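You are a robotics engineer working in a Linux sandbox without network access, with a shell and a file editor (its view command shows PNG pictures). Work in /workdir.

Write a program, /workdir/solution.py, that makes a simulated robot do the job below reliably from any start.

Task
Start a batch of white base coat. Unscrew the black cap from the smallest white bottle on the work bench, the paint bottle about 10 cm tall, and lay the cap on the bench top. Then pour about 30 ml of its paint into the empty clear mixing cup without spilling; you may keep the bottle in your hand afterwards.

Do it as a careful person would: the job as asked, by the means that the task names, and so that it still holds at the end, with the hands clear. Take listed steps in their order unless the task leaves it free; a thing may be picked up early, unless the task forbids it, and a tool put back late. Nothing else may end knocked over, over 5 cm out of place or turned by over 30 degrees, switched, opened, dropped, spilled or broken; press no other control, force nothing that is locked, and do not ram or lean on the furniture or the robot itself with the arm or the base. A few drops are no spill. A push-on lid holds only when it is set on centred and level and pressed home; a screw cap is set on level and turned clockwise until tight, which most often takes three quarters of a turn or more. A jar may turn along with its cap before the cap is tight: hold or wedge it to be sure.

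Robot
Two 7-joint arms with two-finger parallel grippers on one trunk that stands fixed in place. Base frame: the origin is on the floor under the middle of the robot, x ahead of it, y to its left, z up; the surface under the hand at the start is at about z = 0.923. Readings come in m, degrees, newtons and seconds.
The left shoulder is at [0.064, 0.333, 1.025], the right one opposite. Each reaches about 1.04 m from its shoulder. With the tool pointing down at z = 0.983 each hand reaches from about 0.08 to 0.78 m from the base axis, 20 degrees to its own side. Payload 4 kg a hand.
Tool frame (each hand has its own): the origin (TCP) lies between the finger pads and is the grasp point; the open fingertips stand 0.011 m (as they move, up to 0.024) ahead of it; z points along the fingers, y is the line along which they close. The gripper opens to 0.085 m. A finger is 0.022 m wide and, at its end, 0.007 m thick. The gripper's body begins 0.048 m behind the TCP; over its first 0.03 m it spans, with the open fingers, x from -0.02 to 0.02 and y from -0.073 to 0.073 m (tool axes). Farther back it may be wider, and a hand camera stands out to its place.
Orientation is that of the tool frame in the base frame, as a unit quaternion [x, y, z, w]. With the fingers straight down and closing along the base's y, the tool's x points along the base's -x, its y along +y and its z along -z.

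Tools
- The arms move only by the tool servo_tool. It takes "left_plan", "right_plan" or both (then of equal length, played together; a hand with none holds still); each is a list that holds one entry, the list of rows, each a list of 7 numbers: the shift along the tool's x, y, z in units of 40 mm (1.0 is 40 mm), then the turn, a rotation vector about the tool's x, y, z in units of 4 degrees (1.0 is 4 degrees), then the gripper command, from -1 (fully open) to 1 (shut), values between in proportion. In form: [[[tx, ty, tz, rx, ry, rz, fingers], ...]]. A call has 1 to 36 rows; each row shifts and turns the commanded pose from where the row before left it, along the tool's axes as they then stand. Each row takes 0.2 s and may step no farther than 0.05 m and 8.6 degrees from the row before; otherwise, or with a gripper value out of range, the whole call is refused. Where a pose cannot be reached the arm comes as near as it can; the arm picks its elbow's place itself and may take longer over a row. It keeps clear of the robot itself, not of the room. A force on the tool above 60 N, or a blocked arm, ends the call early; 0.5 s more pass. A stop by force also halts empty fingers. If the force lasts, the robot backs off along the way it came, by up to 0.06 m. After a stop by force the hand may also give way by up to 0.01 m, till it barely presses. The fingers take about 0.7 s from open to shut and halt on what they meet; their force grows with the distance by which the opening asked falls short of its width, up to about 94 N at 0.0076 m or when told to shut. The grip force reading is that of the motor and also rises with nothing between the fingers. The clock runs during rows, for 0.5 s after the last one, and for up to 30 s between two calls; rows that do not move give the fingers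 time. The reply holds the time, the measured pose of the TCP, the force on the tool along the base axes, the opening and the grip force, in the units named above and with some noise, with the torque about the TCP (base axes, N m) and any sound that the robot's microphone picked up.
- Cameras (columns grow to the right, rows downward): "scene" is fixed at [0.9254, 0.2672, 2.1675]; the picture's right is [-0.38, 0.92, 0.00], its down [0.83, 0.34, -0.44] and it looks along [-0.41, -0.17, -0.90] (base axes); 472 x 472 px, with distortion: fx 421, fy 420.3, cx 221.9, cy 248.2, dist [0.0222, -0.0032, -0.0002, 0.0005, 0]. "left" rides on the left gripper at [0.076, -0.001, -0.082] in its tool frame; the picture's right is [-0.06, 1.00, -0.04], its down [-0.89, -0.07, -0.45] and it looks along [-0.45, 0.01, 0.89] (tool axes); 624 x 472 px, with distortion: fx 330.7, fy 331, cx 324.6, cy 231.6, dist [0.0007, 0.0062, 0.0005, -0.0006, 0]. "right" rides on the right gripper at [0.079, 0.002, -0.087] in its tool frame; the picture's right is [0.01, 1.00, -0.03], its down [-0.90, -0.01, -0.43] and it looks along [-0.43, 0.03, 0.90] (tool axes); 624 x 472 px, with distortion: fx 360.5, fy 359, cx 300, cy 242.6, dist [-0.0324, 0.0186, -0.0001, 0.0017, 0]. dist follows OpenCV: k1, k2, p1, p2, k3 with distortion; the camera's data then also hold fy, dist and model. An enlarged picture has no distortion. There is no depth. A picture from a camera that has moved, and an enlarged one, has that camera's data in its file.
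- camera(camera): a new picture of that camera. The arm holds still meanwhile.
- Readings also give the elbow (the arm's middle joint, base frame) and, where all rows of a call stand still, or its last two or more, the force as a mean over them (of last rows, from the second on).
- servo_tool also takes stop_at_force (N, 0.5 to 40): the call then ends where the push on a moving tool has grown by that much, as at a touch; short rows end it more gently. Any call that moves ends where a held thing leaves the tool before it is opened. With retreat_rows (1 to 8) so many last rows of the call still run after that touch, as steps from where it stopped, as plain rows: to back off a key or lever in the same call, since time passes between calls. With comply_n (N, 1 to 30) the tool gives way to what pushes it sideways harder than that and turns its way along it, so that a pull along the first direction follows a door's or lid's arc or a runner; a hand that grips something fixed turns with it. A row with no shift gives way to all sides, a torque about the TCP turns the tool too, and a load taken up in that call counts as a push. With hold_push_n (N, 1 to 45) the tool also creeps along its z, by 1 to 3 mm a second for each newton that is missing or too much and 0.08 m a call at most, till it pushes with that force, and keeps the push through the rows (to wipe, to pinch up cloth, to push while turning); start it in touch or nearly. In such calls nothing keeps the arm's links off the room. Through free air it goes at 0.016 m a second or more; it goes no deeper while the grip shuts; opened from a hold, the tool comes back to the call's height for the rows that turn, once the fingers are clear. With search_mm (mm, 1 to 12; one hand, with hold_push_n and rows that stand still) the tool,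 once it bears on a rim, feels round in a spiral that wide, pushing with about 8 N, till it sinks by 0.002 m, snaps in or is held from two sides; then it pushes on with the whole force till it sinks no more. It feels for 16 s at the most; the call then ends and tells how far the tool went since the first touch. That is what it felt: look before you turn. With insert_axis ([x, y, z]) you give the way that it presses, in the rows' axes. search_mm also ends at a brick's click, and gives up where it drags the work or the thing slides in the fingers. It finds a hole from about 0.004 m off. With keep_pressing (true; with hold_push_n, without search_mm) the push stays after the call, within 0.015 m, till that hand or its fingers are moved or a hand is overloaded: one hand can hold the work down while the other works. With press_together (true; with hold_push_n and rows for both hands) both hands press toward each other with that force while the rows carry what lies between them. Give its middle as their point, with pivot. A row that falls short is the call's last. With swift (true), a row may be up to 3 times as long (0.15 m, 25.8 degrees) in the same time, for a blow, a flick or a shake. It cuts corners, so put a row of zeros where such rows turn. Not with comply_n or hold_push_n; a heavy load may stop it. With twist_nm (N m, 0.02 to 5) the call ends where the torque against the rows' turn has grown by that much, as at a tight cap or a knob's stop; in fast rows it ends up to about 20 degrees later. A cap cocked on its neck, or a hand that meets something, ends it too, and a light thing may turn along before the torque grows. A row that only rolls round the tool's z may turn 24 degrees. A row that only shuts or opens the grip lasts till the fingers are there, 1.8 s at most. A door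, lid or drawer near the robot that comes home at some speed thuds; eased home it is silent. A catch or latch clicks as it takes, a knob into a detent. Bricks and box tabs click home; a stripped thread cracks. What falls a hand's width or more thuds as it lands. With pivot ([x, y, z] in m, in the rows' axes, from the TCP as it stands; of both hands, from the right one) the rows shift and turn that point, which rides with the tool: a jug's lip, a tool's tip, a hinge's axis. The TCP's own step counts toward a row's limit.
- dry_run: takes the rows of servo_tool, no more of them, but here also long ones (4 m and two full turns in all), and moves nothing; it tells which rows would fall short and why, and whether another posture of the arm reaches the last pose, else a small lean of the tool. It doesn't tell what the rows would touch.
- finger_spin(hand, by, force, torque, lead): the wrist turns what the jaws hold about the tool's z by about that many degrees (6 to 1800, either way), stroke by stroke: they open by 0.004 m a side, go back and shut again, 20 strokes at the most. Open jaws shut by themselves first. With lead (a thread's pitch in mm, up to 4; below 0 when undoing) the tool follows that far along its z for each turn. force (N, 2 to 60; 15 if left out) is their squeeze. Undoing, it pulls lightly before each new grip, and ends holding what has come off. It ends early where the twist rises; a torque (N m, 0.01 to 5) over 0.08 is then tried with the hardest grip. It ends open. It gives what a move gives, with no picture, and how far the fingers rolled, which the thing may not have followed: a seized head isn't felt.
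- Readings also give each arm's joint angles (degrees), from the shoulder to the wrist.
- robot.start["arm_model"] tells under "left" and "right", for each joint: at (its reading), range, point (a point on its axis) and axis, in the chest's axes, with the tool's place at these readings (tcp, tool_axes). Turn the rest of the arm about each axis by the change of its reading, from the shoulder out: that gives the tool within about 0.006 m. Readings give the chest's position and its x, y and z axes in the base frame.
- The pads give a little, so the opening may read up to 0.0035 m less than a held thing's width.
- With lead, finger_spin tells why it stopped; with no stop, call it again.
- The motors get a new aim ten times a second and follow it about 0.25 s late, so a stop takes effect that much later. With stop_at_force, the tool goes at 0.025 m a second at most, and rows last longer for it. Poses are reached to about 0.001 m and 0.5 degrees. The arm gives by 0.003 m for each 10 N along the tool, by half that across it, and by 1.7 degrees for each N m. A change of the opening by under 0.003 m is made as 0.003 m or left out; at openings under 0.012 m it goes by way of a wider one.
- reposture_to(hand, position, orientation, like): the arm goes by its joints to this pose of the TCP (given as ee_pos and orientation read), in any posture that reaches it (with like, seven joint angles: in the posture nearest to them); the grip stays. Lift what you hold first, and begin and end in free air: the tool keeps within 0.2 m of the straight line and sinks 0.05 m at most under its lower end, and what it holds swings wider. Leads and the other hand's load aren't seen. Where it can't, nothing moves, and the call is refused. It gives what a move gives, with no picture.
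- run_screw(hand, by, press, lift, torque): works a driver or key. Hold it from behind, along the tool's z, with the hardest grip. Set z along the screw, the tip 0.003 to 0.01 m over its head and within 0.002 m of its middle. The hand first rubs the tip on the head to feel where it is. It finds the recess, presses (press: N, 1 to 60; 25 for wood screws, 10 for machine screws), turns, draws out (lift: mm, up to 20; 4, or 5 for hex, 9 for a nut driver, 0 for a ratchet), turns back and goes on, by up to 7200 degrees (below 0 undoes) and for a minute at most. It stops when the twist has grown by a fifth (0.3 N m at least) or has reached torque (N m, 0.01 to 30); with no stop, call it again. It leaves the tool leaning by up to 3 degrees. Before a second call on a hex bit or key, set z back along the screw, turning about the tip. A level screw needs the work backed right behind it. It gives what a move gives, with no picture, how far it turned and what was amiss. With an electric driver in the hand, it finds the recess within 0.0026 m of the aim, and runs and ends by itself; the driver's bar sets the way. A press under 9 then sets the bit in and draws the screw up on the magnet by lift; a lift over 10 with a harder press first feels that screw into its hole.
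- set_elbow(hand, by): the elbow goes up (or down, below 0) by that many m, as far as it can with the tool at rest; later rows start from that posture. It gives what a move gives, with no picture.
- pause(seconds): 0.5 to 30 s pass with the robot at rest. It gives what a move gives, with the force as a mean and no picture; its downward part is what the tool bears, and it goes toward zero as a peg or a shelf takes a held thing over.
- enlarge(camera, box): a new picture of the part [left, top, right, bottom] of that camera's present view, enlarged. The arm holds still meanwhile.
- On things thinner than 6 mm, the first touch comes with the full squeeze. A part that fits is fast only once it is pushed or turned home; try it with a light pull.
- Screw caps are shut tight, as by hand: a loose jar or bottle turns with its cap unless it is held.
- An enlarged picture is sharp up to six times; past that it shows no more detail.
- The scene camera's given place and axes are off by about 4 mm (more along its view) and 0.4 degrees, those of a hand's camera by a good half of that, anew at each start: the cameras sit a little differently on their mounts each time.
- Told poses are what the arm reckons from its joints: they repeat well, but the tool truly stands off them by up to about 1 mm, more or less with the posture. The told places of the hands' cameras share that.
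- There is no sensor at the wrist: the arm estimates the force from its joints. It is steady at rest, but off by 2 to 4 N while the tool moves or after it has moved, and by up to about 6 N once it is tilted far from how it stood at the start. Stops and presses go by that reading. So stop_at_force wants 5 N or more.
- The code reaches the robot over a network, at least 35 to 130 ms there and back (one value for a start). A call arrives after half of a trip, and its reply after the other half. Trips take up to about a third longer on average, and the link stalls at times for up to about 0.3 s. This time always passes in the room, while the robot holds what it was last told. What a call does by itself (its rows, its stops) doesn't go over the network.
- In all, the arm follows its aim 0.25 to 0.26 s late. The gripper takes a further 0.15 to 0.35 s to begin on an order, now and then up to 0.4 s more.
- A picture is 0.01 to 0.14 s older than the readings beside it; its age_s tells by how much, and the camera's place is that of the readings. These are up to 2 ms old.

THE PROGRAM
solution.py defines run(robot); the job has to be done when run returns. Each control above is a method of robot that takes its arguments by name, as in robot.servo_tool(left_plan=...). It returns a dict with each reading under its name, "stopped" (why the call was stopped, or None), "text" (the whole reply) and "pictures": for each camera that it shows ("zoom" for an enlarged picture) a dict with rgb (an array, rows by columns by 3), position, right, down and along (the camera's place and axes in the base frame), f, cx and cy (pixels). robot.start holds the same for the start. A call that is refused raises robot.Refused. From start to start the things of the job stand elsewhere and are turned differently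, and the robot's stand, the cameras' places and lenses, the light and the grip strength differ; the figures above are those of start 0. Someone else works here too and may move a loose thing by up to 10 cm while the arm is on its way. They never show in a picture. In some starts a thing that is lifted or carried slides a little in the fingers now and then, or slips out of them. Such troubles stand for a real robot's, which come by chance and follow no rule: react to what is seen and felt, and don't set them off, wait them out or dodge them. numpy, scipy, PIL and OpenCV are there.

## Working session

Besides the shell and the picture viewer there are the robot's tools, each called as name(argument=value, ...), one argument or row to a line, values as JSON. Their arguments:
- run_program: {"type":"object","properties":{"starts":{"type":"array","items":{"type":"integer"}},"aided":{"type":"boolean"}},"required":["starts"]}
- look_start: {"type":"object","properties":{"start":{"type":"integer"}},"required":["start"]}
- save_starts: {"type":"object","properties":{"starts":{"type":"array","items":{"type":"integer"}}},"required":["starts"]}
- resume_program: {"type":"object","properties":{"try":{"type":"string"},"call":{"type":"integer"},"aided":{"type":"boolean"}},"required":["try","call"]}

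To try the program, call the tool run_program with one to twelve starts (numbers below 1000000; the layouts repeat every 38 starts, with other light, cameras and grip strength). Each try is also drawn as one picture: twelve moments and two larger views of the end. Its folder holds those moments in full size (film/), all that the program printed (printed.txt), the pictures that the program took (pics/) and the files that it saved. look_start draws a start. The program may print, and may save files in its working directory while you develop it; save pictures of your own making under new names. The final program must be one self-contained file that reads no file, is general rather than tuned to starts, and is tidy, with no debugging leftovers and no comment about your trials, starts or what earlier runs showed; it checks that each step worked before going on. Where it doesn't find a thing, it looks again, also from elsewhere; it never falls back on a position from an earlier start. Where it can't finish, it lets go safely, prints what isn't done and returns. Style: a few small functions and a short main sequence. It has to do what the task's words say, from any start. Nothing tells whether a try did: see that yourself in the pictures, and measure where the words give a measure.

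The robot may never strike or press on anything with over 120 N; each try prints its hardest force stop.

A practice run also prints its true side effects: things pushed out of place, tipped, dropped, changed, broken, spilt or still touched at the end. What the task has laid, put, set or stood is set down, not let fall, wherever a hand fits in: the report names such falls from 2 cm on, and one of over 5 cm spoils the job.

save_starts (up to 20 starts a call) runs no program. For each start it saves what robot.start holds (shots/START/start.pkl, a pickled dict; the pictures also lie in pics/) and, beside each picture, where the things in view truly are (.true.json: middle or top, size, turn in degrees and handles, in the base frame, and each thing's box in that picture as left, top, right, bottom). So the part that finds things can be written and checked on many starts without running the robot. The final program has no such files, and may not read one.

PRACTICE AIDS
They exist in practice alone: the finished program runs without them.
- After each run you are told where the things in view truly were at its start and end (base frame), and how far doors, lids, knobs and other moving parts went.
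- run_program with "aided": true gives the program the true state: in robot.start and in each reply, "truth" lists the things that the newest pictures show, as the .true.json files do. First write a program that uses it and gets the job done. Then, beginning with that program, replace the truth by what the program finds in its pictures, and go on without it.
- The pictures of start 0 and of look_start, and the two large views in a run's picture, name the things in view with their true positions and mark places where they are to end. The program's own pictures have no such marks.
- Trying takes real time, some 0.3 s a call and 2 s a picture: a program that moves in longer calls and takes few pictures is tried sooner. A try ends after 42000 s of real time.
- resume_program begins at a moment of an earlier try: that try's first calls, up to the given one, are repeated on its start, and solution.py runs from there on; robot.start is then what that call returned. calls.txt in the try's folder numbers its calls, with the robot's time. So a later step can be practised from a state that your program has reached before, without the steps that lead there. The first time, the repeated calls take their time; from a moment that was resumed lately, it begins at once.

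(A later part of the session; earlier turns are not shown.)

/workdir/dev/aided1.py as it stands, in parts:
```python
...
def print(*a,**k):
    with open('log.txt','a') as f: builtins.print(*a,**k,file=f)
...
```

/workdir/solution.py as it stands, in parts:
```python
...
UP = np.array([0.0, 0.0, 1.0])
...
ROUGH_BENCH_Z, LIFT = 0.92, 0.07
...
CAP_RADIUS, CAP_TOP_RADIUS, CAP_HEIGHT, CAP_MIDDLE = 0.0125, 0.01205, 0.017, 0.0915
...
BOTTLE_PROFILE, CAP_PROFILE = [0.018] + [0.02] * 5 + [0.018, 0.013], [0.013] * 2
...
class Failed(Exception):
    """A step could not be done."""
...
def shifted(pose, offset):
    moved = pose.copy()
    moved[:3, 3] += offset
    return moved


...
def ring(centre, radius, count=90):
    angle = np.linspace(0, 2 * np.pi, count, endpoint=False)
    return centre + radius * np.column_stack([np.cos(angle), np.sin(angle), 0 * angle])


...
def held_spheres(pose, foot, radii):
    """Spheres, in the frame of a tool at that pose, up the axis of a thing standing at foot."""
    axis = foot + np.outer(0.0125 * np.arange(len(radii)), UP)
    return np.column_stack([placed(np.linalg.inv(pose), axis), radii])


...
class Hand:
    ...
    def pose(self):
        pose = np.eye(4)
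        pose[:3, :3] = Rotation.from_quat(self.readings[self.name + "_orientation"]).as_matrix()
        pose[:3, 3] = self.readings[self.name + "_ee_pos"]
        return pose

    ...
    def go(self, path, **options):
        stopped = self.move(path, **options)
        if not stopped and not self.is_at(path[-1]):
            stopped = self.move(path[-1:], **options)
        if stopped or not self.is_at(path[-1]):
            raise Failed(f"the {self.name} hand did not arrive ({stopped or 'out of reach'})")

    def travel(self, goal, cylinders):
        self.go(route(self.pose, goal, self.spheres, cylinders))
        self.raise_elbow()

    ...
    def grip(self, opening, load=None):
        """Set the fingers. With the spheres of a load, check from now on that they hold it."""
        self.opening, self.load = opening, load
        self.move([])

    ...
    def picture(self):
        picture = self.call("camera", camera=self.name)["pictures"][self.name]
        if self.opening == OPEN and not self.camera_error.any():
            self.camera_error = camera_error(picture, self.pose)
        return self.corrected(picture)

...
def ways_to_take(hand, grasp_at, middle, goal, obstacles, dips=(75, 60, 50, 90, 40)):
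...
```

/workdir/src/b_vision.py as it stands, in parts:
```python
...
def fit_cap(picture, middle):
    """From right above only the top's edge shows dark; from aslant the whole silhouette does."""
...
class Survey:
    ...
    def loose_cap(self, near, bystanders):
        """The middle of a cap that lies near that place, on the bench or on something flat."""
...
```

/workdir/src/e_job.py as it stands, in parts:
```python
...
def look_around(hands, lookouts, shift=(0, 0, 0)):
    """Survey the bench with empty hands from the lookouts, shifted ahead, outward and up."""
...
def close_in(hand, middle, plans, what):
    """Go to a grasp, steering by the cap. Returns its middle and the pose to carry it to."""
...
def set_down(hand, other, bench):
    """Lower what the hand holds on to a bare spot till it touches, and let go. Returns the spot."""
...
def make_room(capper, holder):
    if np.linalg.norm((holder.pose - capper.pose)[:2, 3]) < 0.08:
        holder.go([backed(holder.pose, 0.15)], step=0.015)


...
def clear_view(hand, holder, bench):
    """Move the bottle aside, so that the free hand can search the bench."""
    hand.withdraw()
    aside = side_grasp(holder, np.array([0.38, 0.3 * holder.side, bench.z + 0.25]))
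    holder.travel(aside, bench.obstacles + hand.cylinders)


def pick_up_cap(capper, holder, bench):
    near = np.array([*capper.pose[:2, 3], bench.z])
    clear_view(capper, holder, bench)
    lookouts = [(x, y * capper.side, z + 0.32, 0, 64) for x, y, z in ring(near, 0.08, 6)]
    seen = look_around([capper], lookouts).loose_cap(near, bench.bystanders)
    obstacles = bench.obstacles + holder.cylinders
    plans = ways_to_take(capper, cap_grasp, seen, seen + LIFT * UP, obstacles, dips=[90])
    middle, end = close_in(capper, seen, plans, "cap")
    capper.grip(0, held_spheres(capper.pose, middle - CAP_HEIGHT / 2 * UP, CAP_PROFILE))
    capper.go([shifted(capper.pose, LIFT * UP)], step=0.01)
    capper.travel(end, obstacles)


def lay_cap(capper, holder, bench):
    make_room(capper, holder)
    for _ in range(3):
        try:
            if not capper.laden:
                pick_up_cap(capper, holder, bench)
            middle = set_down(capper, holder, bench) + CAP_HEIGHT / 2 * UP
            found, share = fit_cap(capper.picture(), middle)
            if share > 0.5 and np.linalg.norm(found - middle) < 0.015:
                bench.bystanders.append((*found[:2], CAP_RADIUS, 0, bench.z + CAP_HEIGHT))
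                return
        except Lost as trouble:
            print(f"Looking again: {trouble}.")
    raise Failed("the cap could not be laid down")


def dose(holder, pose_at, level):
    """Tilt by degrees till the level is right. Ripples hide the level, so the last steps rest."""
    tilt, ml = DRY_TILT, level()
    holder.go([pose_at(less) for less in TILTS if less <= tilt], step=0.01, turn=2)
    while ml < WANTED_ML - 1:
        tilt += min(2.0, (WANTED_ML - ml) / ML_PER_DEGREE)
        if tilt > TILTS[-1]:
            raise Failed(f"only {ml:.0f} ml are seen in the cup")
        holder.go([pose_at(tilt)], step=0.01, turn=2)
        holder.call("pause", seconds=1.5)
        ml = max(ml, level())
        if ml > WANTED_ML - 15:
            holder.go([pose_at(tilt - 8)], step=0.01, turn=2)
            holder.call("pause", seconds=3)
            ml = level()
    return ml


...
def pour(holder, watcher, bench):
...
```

```bash
cd /workdir && cat src/a_base.py src/c_robot.py && cat dev/harness.py
```

```text
"""Uncap the small white paint bottle, lay the cap on the bench and pour 30 ml into the cup.

One hand lifts the bottle from above and passes it to the other. It then unscrews the cap, lays
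it down and watches the level in the cup while the other hand pours. Lengths are in metres,
angles in degrees, poses are 4 x 4 matrices, and a thing's place is the middle of its foot.
"""
from contextlib import suppress
from functools import partial
from itertools import product

import cv2
import numpy as np
from scipy import ndimage
from scipy.optimize import least_squares
from scipy.spatial.transform import Rotation

WANTED_ML, ML_PER_DEGREE = 30.0, 4.5
UP = np.array([0.0, 0.0, 1.0])
OPEN, AJAR, BODY_SQUEEZE = 0.085, 0.048, 0.027  # openings of the fingers
CAMERA_PLACE = np.array([0.078, 0.0, -0.084])  # in the tool frame
ROUGH_BENCH_Z, LIFT = 0.92, 0.07
LEAST_ROOM, AMPLE_ROOM = 0.006, 0.028

BOTTLE_RADIUS, BOTTLE_HEIGHT, NECK_RADIUS = 0.018, 0.097, 0.009
CAP_RADIUS, CAP_TOP_RADIUS, CAP_HEIGHT, CAP_MIDDLE = 0.0125, 0.01205, 0.017, 0.0915
RIM_RADIUS, RIM_HEIGHT, FOOT_RADIUS = 0.0407, 0.0814, 0.02895
FLOOR_RADIUS, FLOOR_HEIGHT, WALL_SLOPE = 0.0298, 0.0023, 0.102
BOTTLE_PROFILE, CAP_PROFILE = [0.018] + [0.02] * 5 + [0.018, 0.013], [0.013] * 2
SIDE_GRIP, TOP_GRIP = 0.025, 0.063  # heights of a TCP over the bottle's foot
PASSING_AZIMUTH = -45  # keeps the upper hand clear of the lower one's camera
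LEAN = (0, -15, 0)  # of the bottle while it is uncapped; keeps the upper wrist off its stop

DRY_TILT = 68  # nothing runs out of the bottle yet
TILTS = (0, 25, 45, 60, DRY_TILT, 75, 90, 105)
LIP_OVER_RIM = (0.3, 0.25, 0.2, 0.12, 0.06, 0.044, 0.026, 0.026)

DOWNWARD_POSTURE = [15, 0, 0, 60, 0, 90, -10]
SIDEWAYS_POSTURE = [0, 29, 0, 129, 87, -88, -22]
LOOKOUTS = np.array([  # x, y, z, azimuth and dip of the left hand; mirrored for the right
    (0.34, 0.13, 1.30, -18, 65), (0.50, 0.12, 1.30, -35, 42), (0.64, 0.12, 1.30, -12, 50),
    (0.60, 0.17, 1.30, 30, 44), (0.42, 0.20, 1.32, 30, 52), (0.43, 0.30, 1.36, -4, 58),
    (0.53, 0.44, 1.32, -30, 52)])
LOOKOUT_SHIFTS = (0, 0, 0), (0.03, 0.02, -0.02), (0, 0.04, 0), (0.06, -0.02, -0.04), (0, 0, -0.02)


class Failed(Exception):
    """A step could not be done."""


class Lost(Failed):
    """A thing is not where it was thought to be, so it has to be looked for again."""


# ---------------------------------------------------------------- geometry

def unit(vector):
    return np.asarray(vector, float) / np.linalg.norm(vector)


def heading(azimuth, elevation=0.0):
    a, e = np.radians([azimuth, elevation])
    return np.array([np.cos(a) * np.cos(e), np.sin(a) * np.cos(e), np.sin(e)])


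def pointing(position, azimuth, dip):
    """Tool pose with the fingers dipped below the level, closing level, the camera on top."""
    z, x = heading(azimuth, -dip), heading(azimuth, 90 - dip)
    return np.vstack([np.column_stack([x, np.cross(z, x), z, position]), [0, 0, 0, 1]])


def shifted(pose, offset):
    moved = pose.copy()
    moved[:3, 3] += offset
    return moved


def backed(pose, distance):
    return shifted(pose, -distance * pose[:3, 2])


def placed(pose, points):
    return points @ pose[:3, :3].T + pose[:3, 3]


def turned(pose, rotation_vector, centre):
    turn = np.eye(4)
    turn[:3, :3] = Rotation.from_rotvec(rotation_vector, degrees=True).as_matrix()
    turn[:3, 3] = centre - turn[:3, :3] @ centre
    return turn @ pose


def subdivided(path, step, turn):
    """The path with poses put in, so that none is over a step or a turn from the last."""
    poses = [path[0]]
    for a, b in zip(path, path[1:]):
        shift = b[:3, 3] - a[:3, 3]
        spin = Rotation.from_matrix(b[:3, :3] @ a[:3, :3].T).as_rotvec(degrees=True)
        count = int(np.ceil(max(np.linalg.norm(shift) / step, np.linalg.norm(spin) / turn)))
        poses += [shifted(turned(a, spin * k / count, a[:3, 3]), shift * k / count)
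                  for k in range(1, count + 1)]
    return poses


def ring(centre, radius, count=90):
    angle = np.linspace(0, 2 * np.pi, count, endpoint=False)
    return centre + radius * np.column_stack([np.cos(angle), np.sin(angle), 0 * angle])


# ---------------------------------------------------------------- keeping clear

def finger_spheres(gap):
    """Rows of x, y, z, radius in the tool frame."""
    finger = [(0, gap / 2 + 0.003, 0.012, 0.013), (0, gap / 2 + 0.008, -0.015, 0.02),
              (0, gap / 4 + 0.03, -0.05, 0.026)]
    return np.vstack([finger, np.multiply(finger, [1, -1, 1, 1])])


def hand_spheres(gap):
    """Spheres that cover the fingers, the gripper's body, the camera and the wrist."""
    return np.vstack([finger_spheres(gap), (0.082, 0, -0.092, 0.027), (0, 0, -0.31, 0.07),
                      [(0, y, -0.08, 0.028) for y in (-0.04, 0.04)],
                      [(0.055, y, -0.155, 0.03) for y in (-0.025, 0.025)],
                      [(0, 0, z, 0.05) for z in (-0.11, -0.15, -0.19, -0.23, -0.27)]])


def held_spheres(pose, foot, radii):
    """Spheres, in the frame of a tool at that pose, up the axis of a thing standing at foot."""
    axis = foot + np.outer(0.0125 * np.arange(len(radii)), UP)
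    return np.column_stack([placed(np.linalg.inv(pose), axis), radii])


def as_cylinders(poses, spheres):
    """Upright cylinders (x, y, radius, bottom, top) round the spheres of a hand at those poses."""
    return [(x, y, radius, z - radius, z + radius) for pose in poses
            for (x, y, z), radius in zip(placed(pose, spheres[:, :3]), spheres[:, 3])]


def clearance(path, spheres, cylinders):
    """The least distance between the spheres, carried along the path, and the cylinders."""
    centres = np.array([placed(pose, spheres[:, :3]) for pose in subdivided(path, 0.02, 6)])
    x, y, z = centres.transpose(2, 0, 1)[..., None]
    cx, cy, radius, bottom, top = np.reshape(cylinders, (-1, 5)).T
    aside = np.maximum(np.hypot(x - cx, y - cy) - radius, 0)
    over = np.maximum(np.maximum(z - top, bottom - z), 0)
    return (np.hypot(aside, over) - spheres[:, 3:]).min(initial=1.0)


def route(start, goal, spheres, cylinders):
    """The lowest way up, across and down to the goal that keeps clear."""
    needed = min(0.04, *(clearance([end], spheres, cylinders) - 0.002 for end in (start, goal)))
    for height in np.arange(ROUGH_BENCH_Z, ROUGH_BENCH_Z + 0.4, 0.03):
        path = [shifted(end, max(height - end[2, 3], 0) * UP) for end in (start, goal)] + [goal]
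        if clearance([start, *path], spheres, cylinders) >= needed:
            break
    return path


def feasible(hand, plans, least_room=LEAST_ROOM):
    """Results of the plans (room, path, result) in reach: roomy ones in order, then tight ones."""
    tight = []
    for room, path, result in plans:
        room = room if hand.at_ease(path) else min(room, AMPLE_ROOM / 2)
        if room >= AMPLE_ROOM and hand.reaches(path):
            yield result
        if least_room < room < AMPLE_ROOM:
            tight.append((room, path, result))
    for _, path, result in sorted(tight, key=lambda plan: -plan[0]):
        if hand.reaches(path):
            yield result


def first(results, purpose):
    for result in results:
        return result
    raise Failed(f"there is no clear way to {purpose}")


# ---------------------------------------------------------------- the robot

class Hand:
    """One arm with its gripper and camera. Both hands share one dict of latest readings."""

    def __init__(self, robot, name, readings):
        self.robot, self.name, self.readings = robot, name, readings
        self.side = 1 if name == "left" else -1
        self.shoulder = np.array([0.064, 0.333 * self.side, 1.025])
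        self.camera_error = np.zeros(3)
        self.opening = OPEN
        self.load = None

    def call(self, tool, **arguments):
        try:
            reply = getattr(self.robot, tool)(**arguments)
        except self.robot.Refused as refusal:
            raise Failed(f"{tool} was refused ({refusal})") from refusal
        self.readings.update(reply)
        return reply

    @property
    def pose(self):
        pose = np.eye(4)
        pose[:3, :3] = Rotation.from_quat(self.readings[self.name + "_orientation"]).as_matrix()
        pose[:3, 3] = self.readings[self.name + "_ee_pos"]
        return pose

    @property
    def gap(self):
        return self.readings[self.name + "_finger_gap"]

    @property
    def laden(self):
        return self.load is not None and self.gap > self.opening + 0.002

    @property
    def foot(self):
        """The place of what the hand holds."""
        return placed(self.pose, self.load[0, :3])

    @property
    def spheres(self):
        return np.vstack([hand_spheres(self.gap)] + ([self.load] if self.laden else []))

    @property
    def cylinders(self):
        return as_cylinders([self.pose], self.spheres)

    def bearing(self, point):
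        x, y, _ = point - self.shoulder
        return np.degrees(np.arctan2(y, x))

    def at_ease(self, path):
        """Whether the wrist keeps to where the arm is neither folded up nor stretched out."""
        x, y, z = np.transpose([backed(pose, 0.31)[:3, 3] - self.shoulder for pose in path])
        reach = np.linalg.norm([x, y, z], axis=0)
        return np.hypot(x, y).min() > 0.19 and reach.min() > 0.3 and reach.max() < 0.71

    def rows(self, path, step, turn):
        poses = subdivided([self.pose, *path], step, turn)
        steps = [np.linalg.inv(a) @ b for a, b in zip(poses, poses[1:])] or [np.eye(4)] * 2
        return [[*(s[:3, 3] / 0.04).tolist(),
                 *(Rotation.from_matrix(s[:3, :3]).as_rotvec(degrees=True) / 4).tolist(),
                 1 - 2 * self.opening / OPEN] for s in steps]

    def reaches(self, path):
        plan = {self.name + "_plan": [self.rows(path, 1.0, 60)]}
        return "every row is in reach" in self.call("dry_run", **plan)["text"]

    def move(self, path, step=0.025, turn=5.0, **options):
        """Go through the poses. Returns why the arm was stopped, or None."""
        rows = self.rows(path, step, turn)
        for begin in range(0, len(rows), 36):
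            plan = {self.name + "_plan": [rows[begin:begin + 36]]}
            stopped = self.call("servo_tool", **plan, **options)["stopped"]
            if self.load is not None and (not self.laden or "left the tool" in str(stopped)):
                self.load = None
                raise Lost(f"the {self.name} hand has lost what it held")
            if stopped:
                return stopped
        return None

    def is_at(self, pose):
        miss = np.abs(self.pose - pose)
        return miss[:3, 3].max() < 0.005 and miss.max() < 0.05

    def go(self, path, **options):
        stopped = self.move(path, **options)
        if not stopped and not self.is_at(path[-1]):
            stopped = self.move(path[-1:], **options)
        if stopped or not self.is_at(path[-1]):
            raise Failed(f"the {self.name} hand did not arrive ({stopped or 'out of reach'})")

    def travel(self, goal, cylinders):
        self.go(route(self.pose, goal, self.spheres, cylinders))
        self.raise_elbow()

    def withdraw(self):
        """Open, back off from what is between the fingers, and rise over everything."""
        self.grip(OPEN)
        clear = backed(self.pose, 0.07 if self.pose[2, 3] < ROUGH_BENCH_Z + 0.26 else 0)
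        self.move([clear, shifted(clear, max(ROUGH_BENCH_Z + 0.33 - clear[2, 3], 0) * UP)])

    def unwind(self):
        """Roll the wrist back to the middle of its range."""
        roll = -self.side * self.readings[self.name + "_joint angles"][-1] * self.pose[:3, 2]
        self.go([turned(self.pose, part * roll, self.pose[:3, 3]) for part in (0.5, 1)], turn=8)

    def raise_elbow(self):
        if self.readings[self.name + "_elbow"][2] < self.shoulder[2] + 0.2:
            self.call("set_elbow", hand=self.name, by=0.15)

    def take_posture(self, pose, joints):
        self.call("reposture_to", hand=self.name, position=pose[:3, 3].tolist(), like=joints,
                  orientation=Rotation.from_matrix(pose[:3, :3]).as_quat().tolist())

    def turn_sideways(self):
        ready = pointing([0.38, 0.26 * self.side, ROUGH_BENCH_Z + 0.36], -100 * self.side, 0)
        self.take_posture(ready, SIDEWAYS_POSTURE)

    def grip(self, opening, load=None):
        """Set the fingers. With the spheres of a load, check from now on that they hold it."""
        self.opening, self.load = opening, load
        self.move([])

    def corrected(self, picture):
        return {**picture, "position": picture["position"] - self.pose[:3, :3] @ self.camera_error}

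    def picture(self):
        picture = self.call("camera", camera=self.name)["pictures"][self.name]
        if self.opening == OPEN and not self.camera_error.any():
            self.camera_error = camera_error(picture, self.pose)
        return self.corrected(picture)

    def close_up(self, picture, point, span):
        """Enlarge the present view, of which picture was taken, around a point."""
        half = 500 * span * pixels_per_mm(picture, point)
        size = np.array(picture["rgb"].shape[1::-1])
        middle = np.clip(project(picture, point), 0, size)
        box = np.clip([middle - half, middle + half], 0, size).astype(int).ravel().tolist()
        return self.corrected(self.call("enlarge", camera=self.name, box=box)["pictures"]["zoom"])




# ======== dev harness
np.set_printoptions(precision=4,suppress=True,linewidth=200,legacy='1.25')
_R={}
def log(*a):
    with open('log.txt','a') as f: print(round(_R.get('r',{}).get('time',0),1),*a,file=f)
def _wrap(name,owner=None,show=lambda r:r):
    f=getattr(owner,name) if owner else globals()[name]
    def g(*a,**k):
        try: r=f(*a,**k)
        except Exception as e: log(name,'RAISED',repr(e)); raise
        log(name,show(r)); return r
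    setattr(owner,name,g) if owner else globals().__setitem__(name,g)
for _n in ('camera_error','fit_cap','fit_cup','slide_seen','paint_ml','meeting_place','set_down','hand_over','unscrew'): _wrap(_n)
for _n in ('bottle','cup','loose_cap','fallen_bottle'): _wrap(_n,Survey)
_wrap('capped_things',Survey,lambda r:r.round(3).tolist())
_call=Hand.call
def _c(self,tool,**k):
    _R['r']=self.readings; r=_call(self,tool,**k)
    if tool not in ('dry_run','camera','enlarge','pause'):
        log('   ',tool,self.name,self.pose[:3,3],'tilt',round(np.degrees(np.arccos(min(self.pose[2,0],1))),1),'gap',self.gap,np.round(self.readings[self.name+'_joint angles']).astype(int),'elbow',self.readings[self.name+'_elbow'][2],'F',self.readings[self.name+'_grip_force'],[(round(1000*(t['centre'][2]-self.pose[2,3])),t.get('tilt')) for t in r.get('truth',[]) if t['name']=='white paint bottle'],r.get('stopped') or '')
    return r
Hand.call=_c
_feasible=feasible
def feasible(hand,plans,*a):
    def p():
        for room,path,res in plans:
            L=plans.gi_frame.f_locals; yield room,path,(res,{k:L[k] for k in ('dip','yaw','swing','squint','distance') if k in L},round(float(room),3),bool(hand.at_ease(path)))
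    for res,*info in _feasible(hand,p(),*a): log('choose',plans.__name__,hand.name,info); yield res
import json as _json, pickle as _pickle
_T={}; _V=[]
_pic=Hand.picture
def _p(self):
    p=_pic(self)
    for t in self.readings.get('truth',[]):
        _T.setdefault(t['name'],t)
    log('  truth',[(t['name'][:8],t['centre'],t.get('tilt')) for t in self.readings.get('truth',[]) if t['name'] in ('white paint bottle','mixing cup')])
    _V.append((self.name,self.pose,self.camera_error,p['position'])); _pickle.dump(_V,open('poses.pkl','wb')); _json.dump(_T,open('seen.json','w')); return p
Hand.picture=_p
```

```bash
cd /workdir && cat src/b_vision.py src/d_plan.py
```

```text
# ---------------------------------------------------------------- pictures

def project(picture, points):
    offset = points - picture["position"]
    depth = np.maximum(offset @ picture["along"], 0.01)
    x, y = offset @ picture["right"] / depth, offset @ picture["down"] / depth
    k1, k2, p1, p2, k3 = picture.get("dist", np.zeros(5))
    r2 = np.minimum(x * x + y * y, 2.0)
    gain = 1 + r2 * (k1 + r2 * (k2 + r2 * k3)) + 2 * (p1 * y + p2 * x)
    return np.stack([picture["f"] * (x * gain + p2 * r2) + picture["cx"],
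                     picture.get("fy", picture["f"]) * (y * gain + p1 * r2) + picture["cy"]], -1)


def pixels_per_mm(picture, point):
    return picture["f"] / ((point - picture["position"]) @ picture["along"]) / 1000


def sample(image, pixels, outside=0.0):
    return ndimage.map_coordinates(image, [pixels[..., 1], pixels[..., 0]], order=1, cval=outside)


def smoothed(picture, sigma):
    return cv2.GaussianBlur(picture["rgb"].astype(np.float32), (0, 0), max(sigma, 0.5)) + 10


def brightness(picture, sigma):
    return np.log(smoothed(picture, sigma).max(-1))


def paleness(picture, sigma):
    """Log of blue over red: low on the tan bench, in light or shade, and high on white things."""
    rgb = smoothed(picture, sigma)
    return np.log(rgb[..., 2] / rgb[..., 0])


def outward(outline):
    """Unit normals of a closed outline in a picture."""
    along = np.roll(outline, -1, 0) - np.roll(outline, 1, 0)
    normals = along[:, ::-1] * [1, -1] / np.linalg.norm(along, axis=1, keepdims=True)
    return normals * np.sign(np.sum((outline - outline.mean(0)) * normals))


def facing(picture, place):
    """For each point of a ring round the place: from 1 on the camera's side to -1 opposite."""
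    return ring(0, 1) @ unit((picture["position"] - place) * [1, 1, 0])


# ---------------------------------------------------------------- measuring from close by

def fit_outlines(picture, place, outlines, strength):
    """Move the place till its outlines lie on the strongest lines; also the share that does."""
    scale = pixels_per_mm(picture, place)
    for reach_mm in (9, 6, 4, 2, 2):
        drawn = project(picture, place + outlines)
        normals = np.array([outward(outline) for outline in drawn])
        offsets = np.linspace(-reach_mm, reach_mm, 61) * scale
        best = strength(drawn + offsets[:, None, None, None] * normals).argmax(0)
        found = drawn + offsets[best][..., None] * normals

        def misses_mm(guess):
            misses = project(picture, guess + outlines) - found
            return np.sum(misses * normals, -1).ravel() / scale

        fit = least_squares(misses_mm, place, loss="cauchy", f_scale=0.3, x_scale=0.001)
        place = fit.x
    return place, np.mean(np.abs(fit.fun) < 0.4)


def fit_dark_outlines(picture, place, outlines):
    light = brightness(picture, 0.3 * pixels_per_mm(picture, place))
    return fit_outlines(picture, place, outlines,
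                        lambda pixels: np.gradient(sample(light, pixels), axis=0))


def camera_error(picture, pose):
    """How far off, in tool axes, the camera sees its own open fingertips; zero if unclear."""
    edges = np.vstack([np.linspace([-0.011, OPEN / 2, -0.011], [-0.011, OPEN / 2, 0.006], 20),
                       np.linspace([-0.006, OPEN / 2, 0.011], [0.006, OPEN / 2, 0.011], 20)])
    tips = np.array([edges, edges * [1, -1, 1]]) @ pose[:3, :3].T
    tcp, share = fit_dark_outlines(picture, pose[:3, 3], tips)
    return (tcp - pose[:3, 3]) @ pose[:3, :3] * (share > 0.9)


def fit_cap(picture, middle):
    """From right above only the top's edge shows dark; from aslant the whole silhouette does."""
    top = ring((CAP_HEIGHT / 2 - 0.001) * UP, CAP_TOP_RADIUS)
    silhouette = np.where(facing(picture, middle)[:, None] > 0.3, top * [1, 1, -1.07], top)
    fits = [fit_dark_outlines(picture, middle + rise * UP, outline[None])
            for outline in (top, silhouette) for rise in (0, -0.012, 0.012)]
    return max(fits, key=lambda fit: fit[1])


def fit_cup(picture, foot):
    scale = pixels_per_mm(picture, foot)
    ridges = paleness(picture, 0.8 * scale) - paleness(picture, 2 * scale)
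    rings = np.array([ring(RIM_HEIGHT * UP, RIM_RADIUS), ring(0.001 * UP, FOOT_RADIUS)])
    fits = [fit_outlines(picture, guess, rings, lambda pixels: sample(ridges, pixels))
            for guess in (foot, *ring(foot, 0.006, 6))]
    return max(fits, key=lambda fit: fit[1])


def cup_print(picture, foot):
    """The fine pattern on the near, lower wall of the cup, which tells whether it has moved."""
    scale = pixels_per_mm(picture, foot)
    detail = brightness(picture, 0.7 * scale) - brightness(picture, 2 * scale)
    near_side = ring(foot, FOOT_RADIUS)[facing(picture, foot) > 0]
    wall = near_side + np.arange(-0.005, 0.03, 0.001)[:, None, None] * UP
    return sample(detail, project(picture, wall)).ravel()


def slide_seen(picture, foot):
    """How far the upright bottle hangs below that foot, going by the lower edge of its cap."""
    slides = np.arange(-0.012, 0.035, 0.0005)
    edge = ring(foot + (CAP_MIDDLE - 0.01) * UP, CAP_RADIUS)[facing(picture, foot) > 0.7]
    pixels = project(picture, edge - slides[:, None, None] * UP)
    light = np.exp(sample(brightness(picture, 1.0), pixels))
    unlettered = ndimage.grey_closing(light.mean(1), 20)
    return slides[ndimage.gaussian_filter1d(unlettered, 4, order=1).argmax()]


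def paint_ml(picture, foot):
    """The paint in the cup, going by the near and the far edge of its surface."""
    scale = pixels_per_mm(picture, foot)
    pale, side = paleness(picture, 0.25 * scale), facing(picture, foot)
    depths = np.arange(0, 0.022, 0.0001)
    radii = FLOOR_RADIUS + WALL_SLOPE * depths
    volumes = 1e6 * np.pi / 3 * depths * (FLOOR_RADIUS ** 2 + FLOOR_RADIUS * radii + radii ** 2)
    contrasts = []
    for depth, radius in zip(depths, radii):
        edge = project(picture, ring(foot + (FLOOR_HEIGHT + depth) * UP, radius))
        across = 0.5 * scale * outward(edge)
        step = np.clip(sample(pale, edge - across) - sample(pale, edge + across), -0.15, 0.15)
        contrasts.append([step[side > 0.4].mean(), step[side < -0.4].mean()])
    near, far = np.maximum(contrasts, 0).T
    both = np.sqrt(np.outer(near, far)) * (np.abs(volumes - volumes[:, None]) < 9)
    return (volumes + volumes[:, None]).flat[both.argmax()] / 2 if both.max() > 0.04 else 0.0


# ---------------------------------------------------------------- surveying the bench

def floor_plan(cell, z=0.0):
    return np.mgrid[0.2:1.0:cell, -0.5:0.5:cell, 0:1].T[0] + np.multiply.outer(z, [[UP]])


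def pixel_maps(picture, pose):
    """What each pixel of a hand camera's picture is like; NaN where the fingers hide the view."""
    rgb, pale = smoothed(picture, 1.0), paleness(picture, 2.5)
    ahead = project(picture, np.mgrid[0.3:0.85:0.01, -0.3:0.3:0.01, 0:1].T + ROUGH_BENCH_Z * UP)
    tints = sample(pale, ahead, np.nan)
    warmest = ahead[tints < np.nanpercentile(tints, 10) + 0.07]
    bench = [np.median(sample(channel, warmest)) for channel in cv2.split(rgb)]
    light = rgb.max(-1) / bench[0]
    dark = np.clip((0.75 - light) / 0.25, 0, 1)
    bare = (np.ptp(np.log(rgb / bench), axis=-1) < 0.1) & (light > 0.6)
    maps = {"bare": bare, "white": ~bare & (light > 0.55),
            "blob": ndimage.gaussian_filter(dark, 5) - ndimage.gaussian_filter(dark, 16),
            "ridge": np.clip((paleness(picture, 1.0) - pale) / 0.015, -1, 1)}
    hidden = np.zeros(light.shape, np.uint8)
    for sphere in finger_spheres(OPEN):
        centre = placed(pose, sphere[:3])
        radius = 850 * sphere[3] * pixels_per_mm(picture, centre)
        cv2.circle(hidden, project(picture, centre).astype(int).tolist(), int(radius), 1, -1)
    return {key: np.where(hidden, np.nan, image).astype(np.float32) for key, image in maps.items()}


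class Survey:
    """Pictures of the bench from several places, and what they agree on."""

    def __init__(self, views):
        self.views = views

    def each(self, key, points):
        return np.array([sample(view[key], project(view, points), np.nan) for view in self.views])

    def mean(self, key, points, least=1):
        values = self.each(key, points)
        return np.nansum(values, 0) / np.maximum(np.isfinite(values).sum(0), least)

    def black(self, points):
        return self.mean("blob", points, 3) > 0.3

    def bare_spots(self, z):
        plan = floor_plan(0.004, z)
        room = 0.004 * ndimage.distance_transform_edt(np.pad(self.mean("bare", plan) > 0.4, 1))
        return plan[::5, ::5][room[1:-1:5, 1:-1:5] > 0.055]

    def bench_top(self):
        bare = self.mean("bare", floor_plan(0.004, ROUGH_BENCH_Z), 2) > 0.6
        bare = np.uint8(ndimage.binary_opening(bare, iterations=5))
        hull = cv2.fillConvexPoly(bare, cv2.convexHull(cv2.findNonZero(bare)), 1)
        return ndimage.binary_erosion(hull, iterations=4)

    def capped_things(self):
        """Rows of x, y and top for whatever stands on the bench and has a black part."""
        space = floor_plan(0.004, ROUGH_BENCH_Z + np.arange(0.008, 0.24, 0.008))
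        gaps = np.cumsum(self.mean("bare", space) > 0.45, 0) > 1
        tops = (space[..., 2] * (self.black(space) & ~gaps)).max(0) * self.bench_top()
        tops *= ndimage.binary_opening(tops > ROUGH_BENCH_Z + 0.065)
        things = []
        while tops.any():
            apex = space[0][tops == tops.max()][0]
            near = (np.linalg.norm(space[0] - apex, axis=-1) < 0.045) & (tops > 0)
            things.append([*space[0][near].mean(0)[:2], tops.max()])
            tops[near] = 0
        return np.reshape(things, (-1, 3))

    def best_cap(self, points):
        score = self.mean("blob", points, 4)
        return points[score == score.max()][0], score.max()

    def bottle(self, things):
        """The foot of the short thing that has the clearest black cap on a white body."""
        around = np.mgrid[-0.012:0.013:0.002, -0.012:0.013:0.002, -0.016:0.017:0.002].T
        body = np.array([ring(-drop * UP, 0.015) for drop in (0.02, 0.03, 0.045, 0.06, 0.08)])
        best, foot = 0.0, None
        for x, y, _ in things[things[:, 2] < ROUGH_BENCH_Z + 0.155]:
            cap, score = self.best_cap(around + [x, y, ROUGH_BENCH_Z + CAP_MIDDLE])
            white = self.mean("white", cap + body).mean()
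            if score > 0.35 and white > 0.48 and score * white > best:
                best, foot = score * white, cap - CAP_MIDDLE * UP
        if foot is None:
            raise Lost("the paint bottle is not to be seen")
        return foot

    def cup(self, z):
        """The foot of the clearest pale ring of the size and at the height of the cup's rim."""
        radii = 0.002 * np.hypot(*np.mgrid[-23:24, -23:24])
        rim = np.clip(1 - np.abs(radii - RIM_RADIUS) / 0.0015, 0, 1)
        feet = floor_plan(0.002, z + np.array([-0.007, 0, 0.007]))
        ridges = self.each("ridge", feet + RIM_HEIGHT * UP)
        votes = [[ndimage.maximum_filter(cv2.filter2D(layer, -1, rim / rim.sum()), 3)
                  for layer in view] for view in np.nan_to_num(ridges)]
        score = np.sum(votes, 0) / np.maximum(np.isfinite(ridges).sum(0), 3)
        if score.max() < 0.42:
            raise Lost("the mixing cup is not to be seen")
        return feet[score == score.max()][0]

    def loose_cap(self, near, bystanders):
        """The middle of a cap that lies near that place, on the bench or on something flat."""
        space = floor_plan(0.004, near[2] + np.arange(0.008, 0.04, 0.004))[:, self.bench_top()]
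        space = space[np.linalg.norm(space - near, axis=-1) < 0.22]
        for x, y, radius, _, _ in bystanders:
            space = space[np.hypot(space[:, 0] - x, space[:, 1] - y) > radius + 0.02]
        middle, score = self.best_cap(space)
        if score < 0.35:
            raise Lost("the cap is not to be seen")
        return middle

    def fallen_bottle(self, z):
        """The foot of the bottle that lies on its side, and the azimuth from there to its cap."""
        plan = floor_plan(0.004, z + BOTTLE_RADIUS)
        standing = ndimage.binary_dilation(self.black(floor_plan(0.004, z + 0.075)), iterations=8)
        caps = plan[self.bench_top() & ~standing & self.black(plan)]
        body = np.mgrid[0.002:0.075:0.012, -0.018:0.019:0.006, 0:1].reshape(3, -1).T
        best, found = 0.32, None
        for azimuth in range(0, 360, 3):
            feet = caps - CAP_MIDDLE * heading(azimuth)
            bodies = feet[:, None] + placed(pointing(0 * UP, azimuth, 90), body)
            whiteness = (1 + self.mean("white", bodies, 4) - self.mean("bare", bodies)).mean(-1) / 2
            score = self.mean("blob", caps, 4) * whiteness
            if score.max(initial=0) > best:
                best, found = score.max(), (feet[score.argmax()], azimuth)
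        if found is None:
            raise Lost("the paint bottle is not to be seen")
        return found


class Bench:
    """Where things stand, as last seen."""

    def __init__(self):
        self.bottle = self.fallen_towards = self.cup = None
        self.z, self.spots, self.bystanders = ROUGH_BENCH_Z, [], []

    def update(self, survey):
        things = survey.capped_things()
        try:
            self.bottle, self.fallen_towards = survey.bottle(things), None
            self.z = self.bottle[2]
            things = things[np.hypot(*(things - self.bottle).T[:2]) > 0.025]
        except Lost:
            if self.bottle is None:
                raise
            self.bottle, self.fallen_towards = survey.fallen_bottle(self.z)
        self.cup = survey.cup(self.z)
        self.spots = survey.bare_spots(self.z)
        self.bystanders = [(x, y, 0.033, 0, top - 0.005) for x, y, top in things]

    @property
    def obstacles(self):
        return self.bystanders + [(*self.cup[:2], RIM_RADIUS + 0.002, 0, self.z + RIM_HEIGHT)]

    def spots_near(self, point):
        order = np.argsort(np.linalg.norm(self.spots - point, axis=1))
        return [np.array([x, y, self.z]) for x, y, _ in self.spots[order]]


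# ---------------------------------------------------------------- planning

def cap_grasp(middle, azimuth=0.0, dip=90.0):
    return backed(pointing(middle + 0.0005 * UP, azimuth, dip), 0.016)


def top_grasp(middle, azimuth, dip):
    """The fingers reach past the cap, whose middle is given, on to the bottle's body."""
    return pointing(middle + (TOP_GRIP - CAP_MIDDLE) * UP, azimuth, dip)


def side_grasp(hand, foot):
    return pointing(foot + SIDE_GRIP * UP, -90 * hand.side, 0)


def standby(hand, bench):
    return pointing([0.48, 0.33 * hand.side, bench.z + 0.33], 0, 60)


def bottle_spheres(ahead=0.0):
    """Spheres of the bottle in the holder's frame, with its axis so far ahead of the TCP."""
    return held_spheres(pointing([-ahead, 0, SIDE_GRIP], 0, 0), np.zeros(3), BOTTLE_PROFILE)


def pour_pose(cup, azimuth, swing, tilt):
    """The holder's pose with the bottle's lip over the middle of the cup, lower as it tilts."""
    towards = heading(azimuth + swing)
    lip = cup + (RIM_HEIGHT + np.interp(tilt, TILTS, LIP_OVER_RIM)) * UP
    upright = pointing(lip - NECK_RADIUS * towards - (BOTTLE_HEIGHT - SIDE_GRIP) * UP, azimuth, 0)
    return turned(upright, tilt * np.cross(UP, towards), lip)


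def meeting_place(capper, holder, bench):
    """Where the cap is to be for both hands to work on the bottle, best over bare bench."""
    def cost(foot):
        above, beside = backed(cap_grasp(foot + CAP_MIDDLE * UP), 0.04), side_grasp(holder, foot)
        room = min(clearance([backed(beside, 0.15), beside], hand_spheres(OPEN), bench.bystanders),
                   clearance([above], np.array([[0, 0, 0, 0.11]]), bench.bystanders))
        off_bare = np.linalg.norm((bench.spots - foot)[:, :2], axis=1).min(initial=1.0)
        return (100 * max(AMPLE_ROOM - room, 0) + 10 * (not capper.at_ease([above]))
                + off_bare + 0.2 * np.linalg.norm(foot - bench.bottle))

    feet = [np.array([x, y * capper.side, bench.z + 0.13])
            for x in np.arange(0.38, 0.51, 0.02) for y in np.arange(-0.06, 0.13, 0.02)]
    return min(feet, key=cost) + CAP_MIDDLE * UP


def ways_to_take(hand, grasp_at, middle, goal, obstacles, dips=(75, 60, 50, 90, 40)):
    for dip, yaw in product(dips, (0, 30, -30, 60, -60, 90, -90)):
        grasp = grasp_at(middle, hand.bearing(middle) + yaw, dip)
        end = grasp_at(goal, PASSING_AZIMUTH * hand.side, dip)
        way = route(hand.pose, backed(grasp, 0.1), hand.spheres, obstacles)
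        yield (clearance([hand.pose, *way, grasp], hand.spheres, obstacles),
               [*way, grasp, shifted(grasp, LIFT * UP), end], (way, grasp, end))


def ways_to_set_down(hand, bench, obstacles):
    spheres = np.vstack([hand_spheres(AJAR), hand.load])
    axis = unit(placed(hand.pose, hand.load[-1, :3]) - hand.foot)
    righted = turned(hand.pose, np.degrees(np.cross(axis, UP)), hand.foot)
    for spot, yaw in product(bench.spots_near(hand.foot)[:60], (-30, 20, -80)):
        rest = shifted(turned(righted, yaw * hand.side * UP, hand.foot), spot - hand.foot)
        way = route(hand.pose, shifted(rest, 0.06 * UP), spheres, obstacles) + [rest]
        yield clearance([hand.pose, *way], spheres, obstacles), way, way


def ways_to_pour(holder, bench):
    spheres = np.vstack([hand_spheres(2 * BOTTLE_RADIUS - 0.003), bottle_spheres()])
    for yaw, swing in product((20, 0, 40, 60, -20, 80, 100, 30, 50, 70),
                              (-30, 30, 0, -50, 50, -15, -70, 70)):
        aim = holder.bearing(bench.cup) - yaw * holder.side, swing * holder.side
        way = [pour_pose(bench.cup, *aim, tilt) for tilt in TILTS]
        over_rim = clearance(way, spheres, bench.obstacles[-1:])
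        yield min(clearance(way, spheres, bench.bystanders), 2.5 * over_rim), way, (way, aim)


def ways_to_watch(watcher, holder, bench, pouring):
    """Ways to poses from which the camera looks into the cup's side, clear of the pour."""
    busy = as_cylinders(subdivided([holder.pose, *pouring], 0.1, 30), holder.spheres)
    blinds = bench.bystanders + as_cylinders(pouring[-3:-1], holder.spheres)
    obstacles = bench.obstacles + holder.cylinders
    for squint, distance, yaw in product((0, 22, -22), (0.31, 0.38, 0.46),
                                         (40, 25, 55, 10, 70, -5, 85, -20)):
        azimuth = watcher.bearing(bench.cup) - yaw * watcher.side
        eye = bench.cup - distance * heading(azimuth, -40)
        post = pointing(eye, azimuth + squint, 26)
        post[:3, 3] = placed(post, -CAMERA_PLACE)
        way = route(watcher.pose, post, watcher.spheres, obstacles)
        sight = np.linspace([*bench.cup + 0.01 * UP, 0.03], [*eye, 0], 20)
        yield min(clearance([watcher.pose, *way], watcher.spheres, obstacles),
                  clearance([post], watcher.spheres, busy),
                  clearance([np.eye(4)], sight, blinds) + 0.02), way, way


def plan_pour(holder, watcher, bench):
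    for room in (0.017, LEAST_ROOM):
        for pouring, aim in feasible(holder, ways_to_pour(holder, bench), room):
            for watching in feasible(watcher, ways_to_watch(watcher, holder, bench, pouring), room):
                return pouring, aim, watching
    raise Failed("there is no clear way to pour and watch the cup")


def share_out(hands, bench):
    """The hands as capper and holder, whichever way round leaves more room."""
    def most_room(hand, plans):
        return max((room for room, path, _ in plans if hand.at_ease(path)), default=0)

    def merit(pair):
        capper, holder = pair
        middle, meeting = bench.bottle + CAP_MIDDLE * UP, meeting_place(capper, holder, bench)
        taking = ways_to_take(capper, top_grasp, middle, meeting, bench.obstacles)
        room = min(most_room(capper, taking), most_room(holder, ways_to_pour(holder, bench)))
        return min(room, AMPLE_ROOM), capper.side * bench.bottle[1]

    return max(hands, hands[::-1], key=merit)
```

```bash
cd /workdir && cat dev/dropcap.py; cat dev/rep.py; ls runs | tail -8; ls runs/024_start123 runs/024_start123/pics; tail -30 runs/024_start123/log.txt | cut -c1-220
```

```text
_mv=Hand.move; _n=[0]
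def _m(self,path,*a,**k):
    if path and self.load is not None and len(self.load)==2 and not _n[0] and k.get('stop_at_force'):
        _n[0]=1; log('DROP',k); _mv(self,[backed(self.pose,0.03)]); L=self.load; self.load=None; self.opening=0.034; _mv(self,[]); self.grip(0,L)
    return _mv(self,path,*a,**k)
Hand.move=_m
def pour(*a): return 0
import sys,glob,re,os
for d in sorted(glob.glob('/workdir/runs/%s_*'%sys.argv[1]),key=lambda s:int(s.split('start')[1])):
    L=[l.rstrip() for l in open(d+'/log.txt')]
    ch=[re.sub(r"[\[\]{}']|ways_to_|, True",'',l.split('choose ')[1]) for l in L if 'choose' in l]
    ch=[re.sub(r'(\w)\w*: ',r'\1',c).replace(',','').replace(' right',' R').replace(' left',' L') for c in ch]
    g=lambda k,f:[f(l) for l in L if ' '+k+' ' in l and 'RAISED' not in l]
    print(os.path.basename(d),'|'.join(ch))
    print('    cap',g('fit_cap',lambda l:round(float(l.split(',')[-1][:-1]),2)),'slide',g('slide_seen',lambda l:round(1000*float(l.split()[-1]))),'cup',g('fit_cup',lambda l:round(float(l.split(',')[-1][:-1]),2)),'ml',' '.join(g('paint_ml',lambda l:'%.0f'%float(l.split()[-1]))),[l for l in L if 'RAISED' in l] or '')
022_start57
023_start121
023_start122
023_start123
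023_start128
024_start122
024_start123
024_start128
runs/024_start123:
calls.txt
film
film.png
log.txt
pics
poses.pkl
printed.txt
seen.json
solution.py

runs/024_start123/pics:
000_left.json
000_left.png
000_right.json
000_right.png
000_scene.json
000_scene.png
010_left.json
010_left.png
012_left.json
012_left.png
014_left.json
014_left.png
017_left.json
017_left.png
019_left.json
019_left.png
021_left.json
021_left.png
024_left.json
024_left.png
026_right.json
026_right.png
028_right.json
028_right.png
030_right.json
030_right.png
033_right.json
033_right.png
035_right.json
035_right.png
037_right.json
037_right.png
040_right.json
040_right.png
047_right.json
047_right.png
049_right.json
049_right.png
057_left.json
057_left.png
064_left.json
064_left.png
094_right.json
094_right.png
096_right.json
096_right.png
098_right.json
098_right.png
100_right.json
100_right.png
103_right.json
103_right.png
105_right.json
105_right.png
108_right.json
108_right.png
117_right.json
117_right.png
119_right.json
119_right.png
121_right.json
121_right.png
123_right.json
123_right.png
126_right.json
126_right.png
128_right.json
128_right.png
131_right.json
131_right.png
187.9   truth [('white pa', [0.381, 0.301, 1.226], 0), ('mixing c', [0.298, 0.012, 0.966], 0)]
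189.4     servo_tool right [ 0.3561 -0.0774  1.2457] tilt 63.8 gap 0.0851 [ 50   0  -8  76  22  90 -55] elbow 1.4461 F 0.2 [(-20, 0)] 
189.4   truth [('white pa', [0.381, 0.3, 1.226], 0), ('mixing c', [0.298, 0.012, 0.966], 0)]
190.9     servo_tool right [ 0.4352 -0.0766  1.2452] tilt 63.9 gap 0.0851 [ 44   6  -4  69  20  87 -45] elbow 1.4429 F 0.2 [(-19, 0)] 
190.9   truth [('white pa', [0.381, 0.3, 1.226], 0), ('mixing c', [0.298, 0.012, 0.966], 0)]
190.9 loose_cap [ 0.396  -0.008   0.9336]
190.9 choose ways_to_take right [{'dip': 90, 'yaw': -60}, 0.027, True]
193.4     servo_tool right [ 0.3951 -0.0075  1.0506] tilt 90.1 gap 0.0851 [ 41  22  -4  78   2  80 -60] elbow 1.4151 F 0.0 [(175, 0)] 
193.4   truth [('white pa', [0.381, 0.301, 1.226], 0), ('mixing c', [0.298, 0.012, 0.966], 0)]
193.4 fit_cap (array([0.3762, 0.0007, 0.8583]), 0.3888888888888889)
194.7     servo_tool right [ 0.3952 -0.0076  1.0511] tilt 90.1 gap 0.0851 [ 41  22  -4  78   1  80 -60] elbow 1.415 F 0.0 [(175, 0)] 
197.5     servo_tool right [ 0.3946 -0.01    1.251 ] tilt 89.3 gap 0.0851 [ 50  25  15  36  -8 118 -55] elbow 1.4059 F 0.1 [(-25, 0)] 
198.2     servo_tool right [ 0.3946 -0.0101  1.2509] tilt 89.3 gap 0.0851 [ 50  25  15  36  -8 118 -55] elbow 1.4062 F 0.1 [(-25, 0)] 
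201.6     servo_tool right [ 0.4796 -0.3304  1.2557] tilt 60.0 gap 0.0851 [32 -7 27 81  6 75 -5] elbow 1.4429 F 0.0 [(-30, 0)] 
201.6 meeting_place [ 0.38   -0.02    1.1471]
205.1     servo_tool left [ 0.3805 -0.0209  1.0802] tilt 0.0 gap 0.0339 [-30  47 -54 128  88 -52 -14] elbow 1.316 F 37.6 [(25, 0)] 
208.7     servo_tool right [ 0.3782 -0.021   1.1984] tilt 89.8 gap 0.0851 [ 51  20  12  55  -4 106   5] elbow 1.421 F 0.0 [(-93, 0)] 
210.2     servo_tool right [ 0.3784 -0.021   1.198 ] tilt 89.8 gap 0.0484 [ 51  20  12  55  -4 106   5] elbow 1.421 F 0.0 [(-93, 0)] 
212.0     servo_tool right [ 0.3802 -0.021   1.1178] tilt 90.3 gap 0.0484 [51 18 11 71 -4 91  4] elbow 1.424 F 0.1 [(-13, 0)] 
214.1     servo_tool right [ 0.3802 -0.021   1.118 ] tilt 90.3 gap 0.0336 [51 18 11 71 -4 91  4] elbow 1.424 F 35.9 [(-13, 0)] 
216.0     servo_tool left [ 0.3807 -0.0206  1.0806] tilt 0.1 gap 0.0851 [-30  47 -54 128  88 -52 -14] elbow 1.3161 F 0.0 [(24, 0)] 
218.6     servo_tool left [0.3795 0.1295 1.0806] tilt 0.0 gap 0.0851 [-52  44 -47 126 116 -68 -30] elbow 1.3301 F 0.1 [(24, 0)] 
218.6 choose ways_to_set_down right [{'yaw': -80}, 0.028, True]
223.0     servo_tool right [ 0.4017 -0.0202  1.0095] tilt 90.4 gap 0.0333 [40 23 -3 85  2 73 81] elbow 1.4131 F 35.5 [(-13, 6)] 
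224.2     servo_tool right [ 0.4015 -0.0206  1.0094] tilt 90.5 gap 0.0333 [40 23 -3 85  2 73 81] elbow 1.413 F 34.8 [(-12, 6)] stopped in row 4 (right hand): the force on the tool changed by as much as was asked; the com
225.6     servo_tool right [ 0.4016 -0.0206  1.0094] tilt 90.3 gap 0.0484 [40 23 -3 85  2 73 81] elbow 1.413 F 0.0 [(-67, 91)] 
226.5     servo_tool right [ 0.4001 -0.0204  1.048 ] tilt 90.3 gap 0.0484 [40 21 -4 80  2 79 81] elbow 1.417 F 0.0 [(-106, 91)] 
226.5 set_down [ 0.4014 -0.0202  0.9256]
228.1     servo_tool right [ 0.3997 -0.0203  1.048 ] tilt 90.2 gap 0.0851 [40 21 -4 80  1 79 82] elbow 1.4171 F 0.0 [(-106, 91)] 
232.6     servo_tool right [ 0.3986 -0.0216  1.2493] tilt 89.9 gap 0.0851 [ 49  24  16  37  -7 117  87] elbow 1.4071 F 0.1 [(-307, 91)] 
```

View /workdir/runs/024_start123/pics/131_right.png

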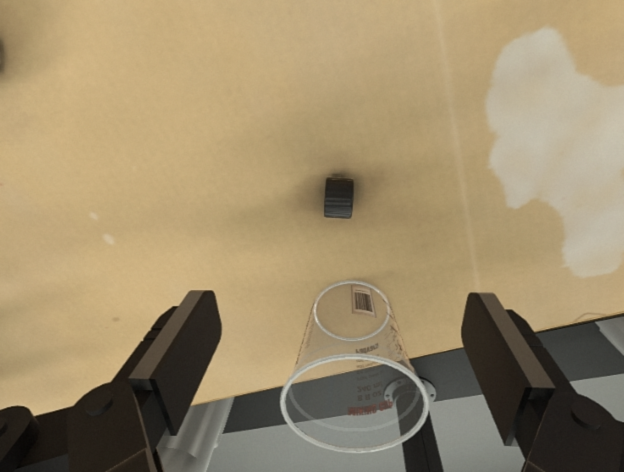

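```bash
cd /workdir && cat dev/ed.py && python3 - <<'EOF'
exec(open('dev/ed.py').read())
import inspect
f='src/e_job.py'
s=open(f).read()
a=s.index('def pick_up_cap'); b=s.index('def dose')
new='''def find_cap(capper, holder, bench):
    near = np.array([*capper.pose[:2, 3], bench.z])
    clear_view(capper, holder, bench)
    lookouts = [(x, y * capper.side, z + 0.32, 0, 64) for x, y, z in ring(near, 0.08, 6)]
    return look_around([capper], lookouts).loose_cap(near, bench.bystanders)


def pick_up_cap(capper, seen, obstacles):
    plans = ways_to_take(capper, cap_grasp, seen, seen + LIFT * UP, obstacles, dips=[90])
    middle, end = close_in(capper, seen, plans, "cap")
    capper.grip(0, held_spheres(capper.pose, middle - CAP_HEIGHT / 2 * UP, CAP_PROFILE))
    capper.go([shifted(capper.pose, LIFT * UP)], step=0.01)
    capper.travel(end, obstacles)


def lay_cap(capper, holder, bench):
    """Returns where the cap lies. One that rests on the bench and cannot be taken stays there."""
    make_room(capper, holder)
    seen = np.full(3, np.inf)
    for _ in range(4):
        try:
            if not capper.laden:
                seen_before, seen = seen, find_cap(capper, holder, bench)
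                if np.linalg.norm(seen - seen_before) < 0.012 and seen[2] < bench.z + 0.02:
                    return seen
                pick_up_cap(capper, seen, bench.obstacles + holder.cylinders)
            middle = set_down(capper, holder, bench) + CAP_HEIGHT / 2 * UP
            found, share = fit_cap(capper.picture(), middle)
            if share > 0.5 and np.linalg.norm(found - middle) < 0.015:
                return found
        except Lost as trouble:
            print(f"Looking again: {trouble}.")
    raise Failed("the cap could not be laid down")


'''
s=s[:a]+new+s[b:]
s=s.replace("        lay_cap(capper, holder, bench)\n","        bench.add_cap(lay_cap(capper, holder, bench))\n")
open(f,'w').write(s)
f='src/b_vision.py'
s=open(f).read()
s=s.replace('''    @property
    def obstacles(self):''','''    def add_cap(self, middle):
        self.bystanders.append((*middle[:2], CAP_RADIUS, 0, middle[2] + CAP_RADIUS))

    @property
    def obstacles(self):''')
open(f,'w').write(s)
s=open('dev/dropcap.py').read().replace("def pour(*a): return 0\n","")
open('dev/dropcap2.py','w').write(s)
EOF
./build.sh dev/harness.py dev/dropcap2.py; grep -n "add_cap" solution.py; grep loose_cap runs/024_start123/log.txt
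```

```text
def sub(f,a,b):
    s=open(f).read(); assert s.count(a)==1,(f,a,s.count(a)); open(f,'w').write(s.replace(a,b))
397:    def add_cap(self, middle):
1028:        bench.add_cap(lay_cap(capper, holder, bench))
170.9 loose_cap [ 0.396  -0.008   0.9336]
190.9 loose_cap [ 0.396  -0.008   0.9336]
```

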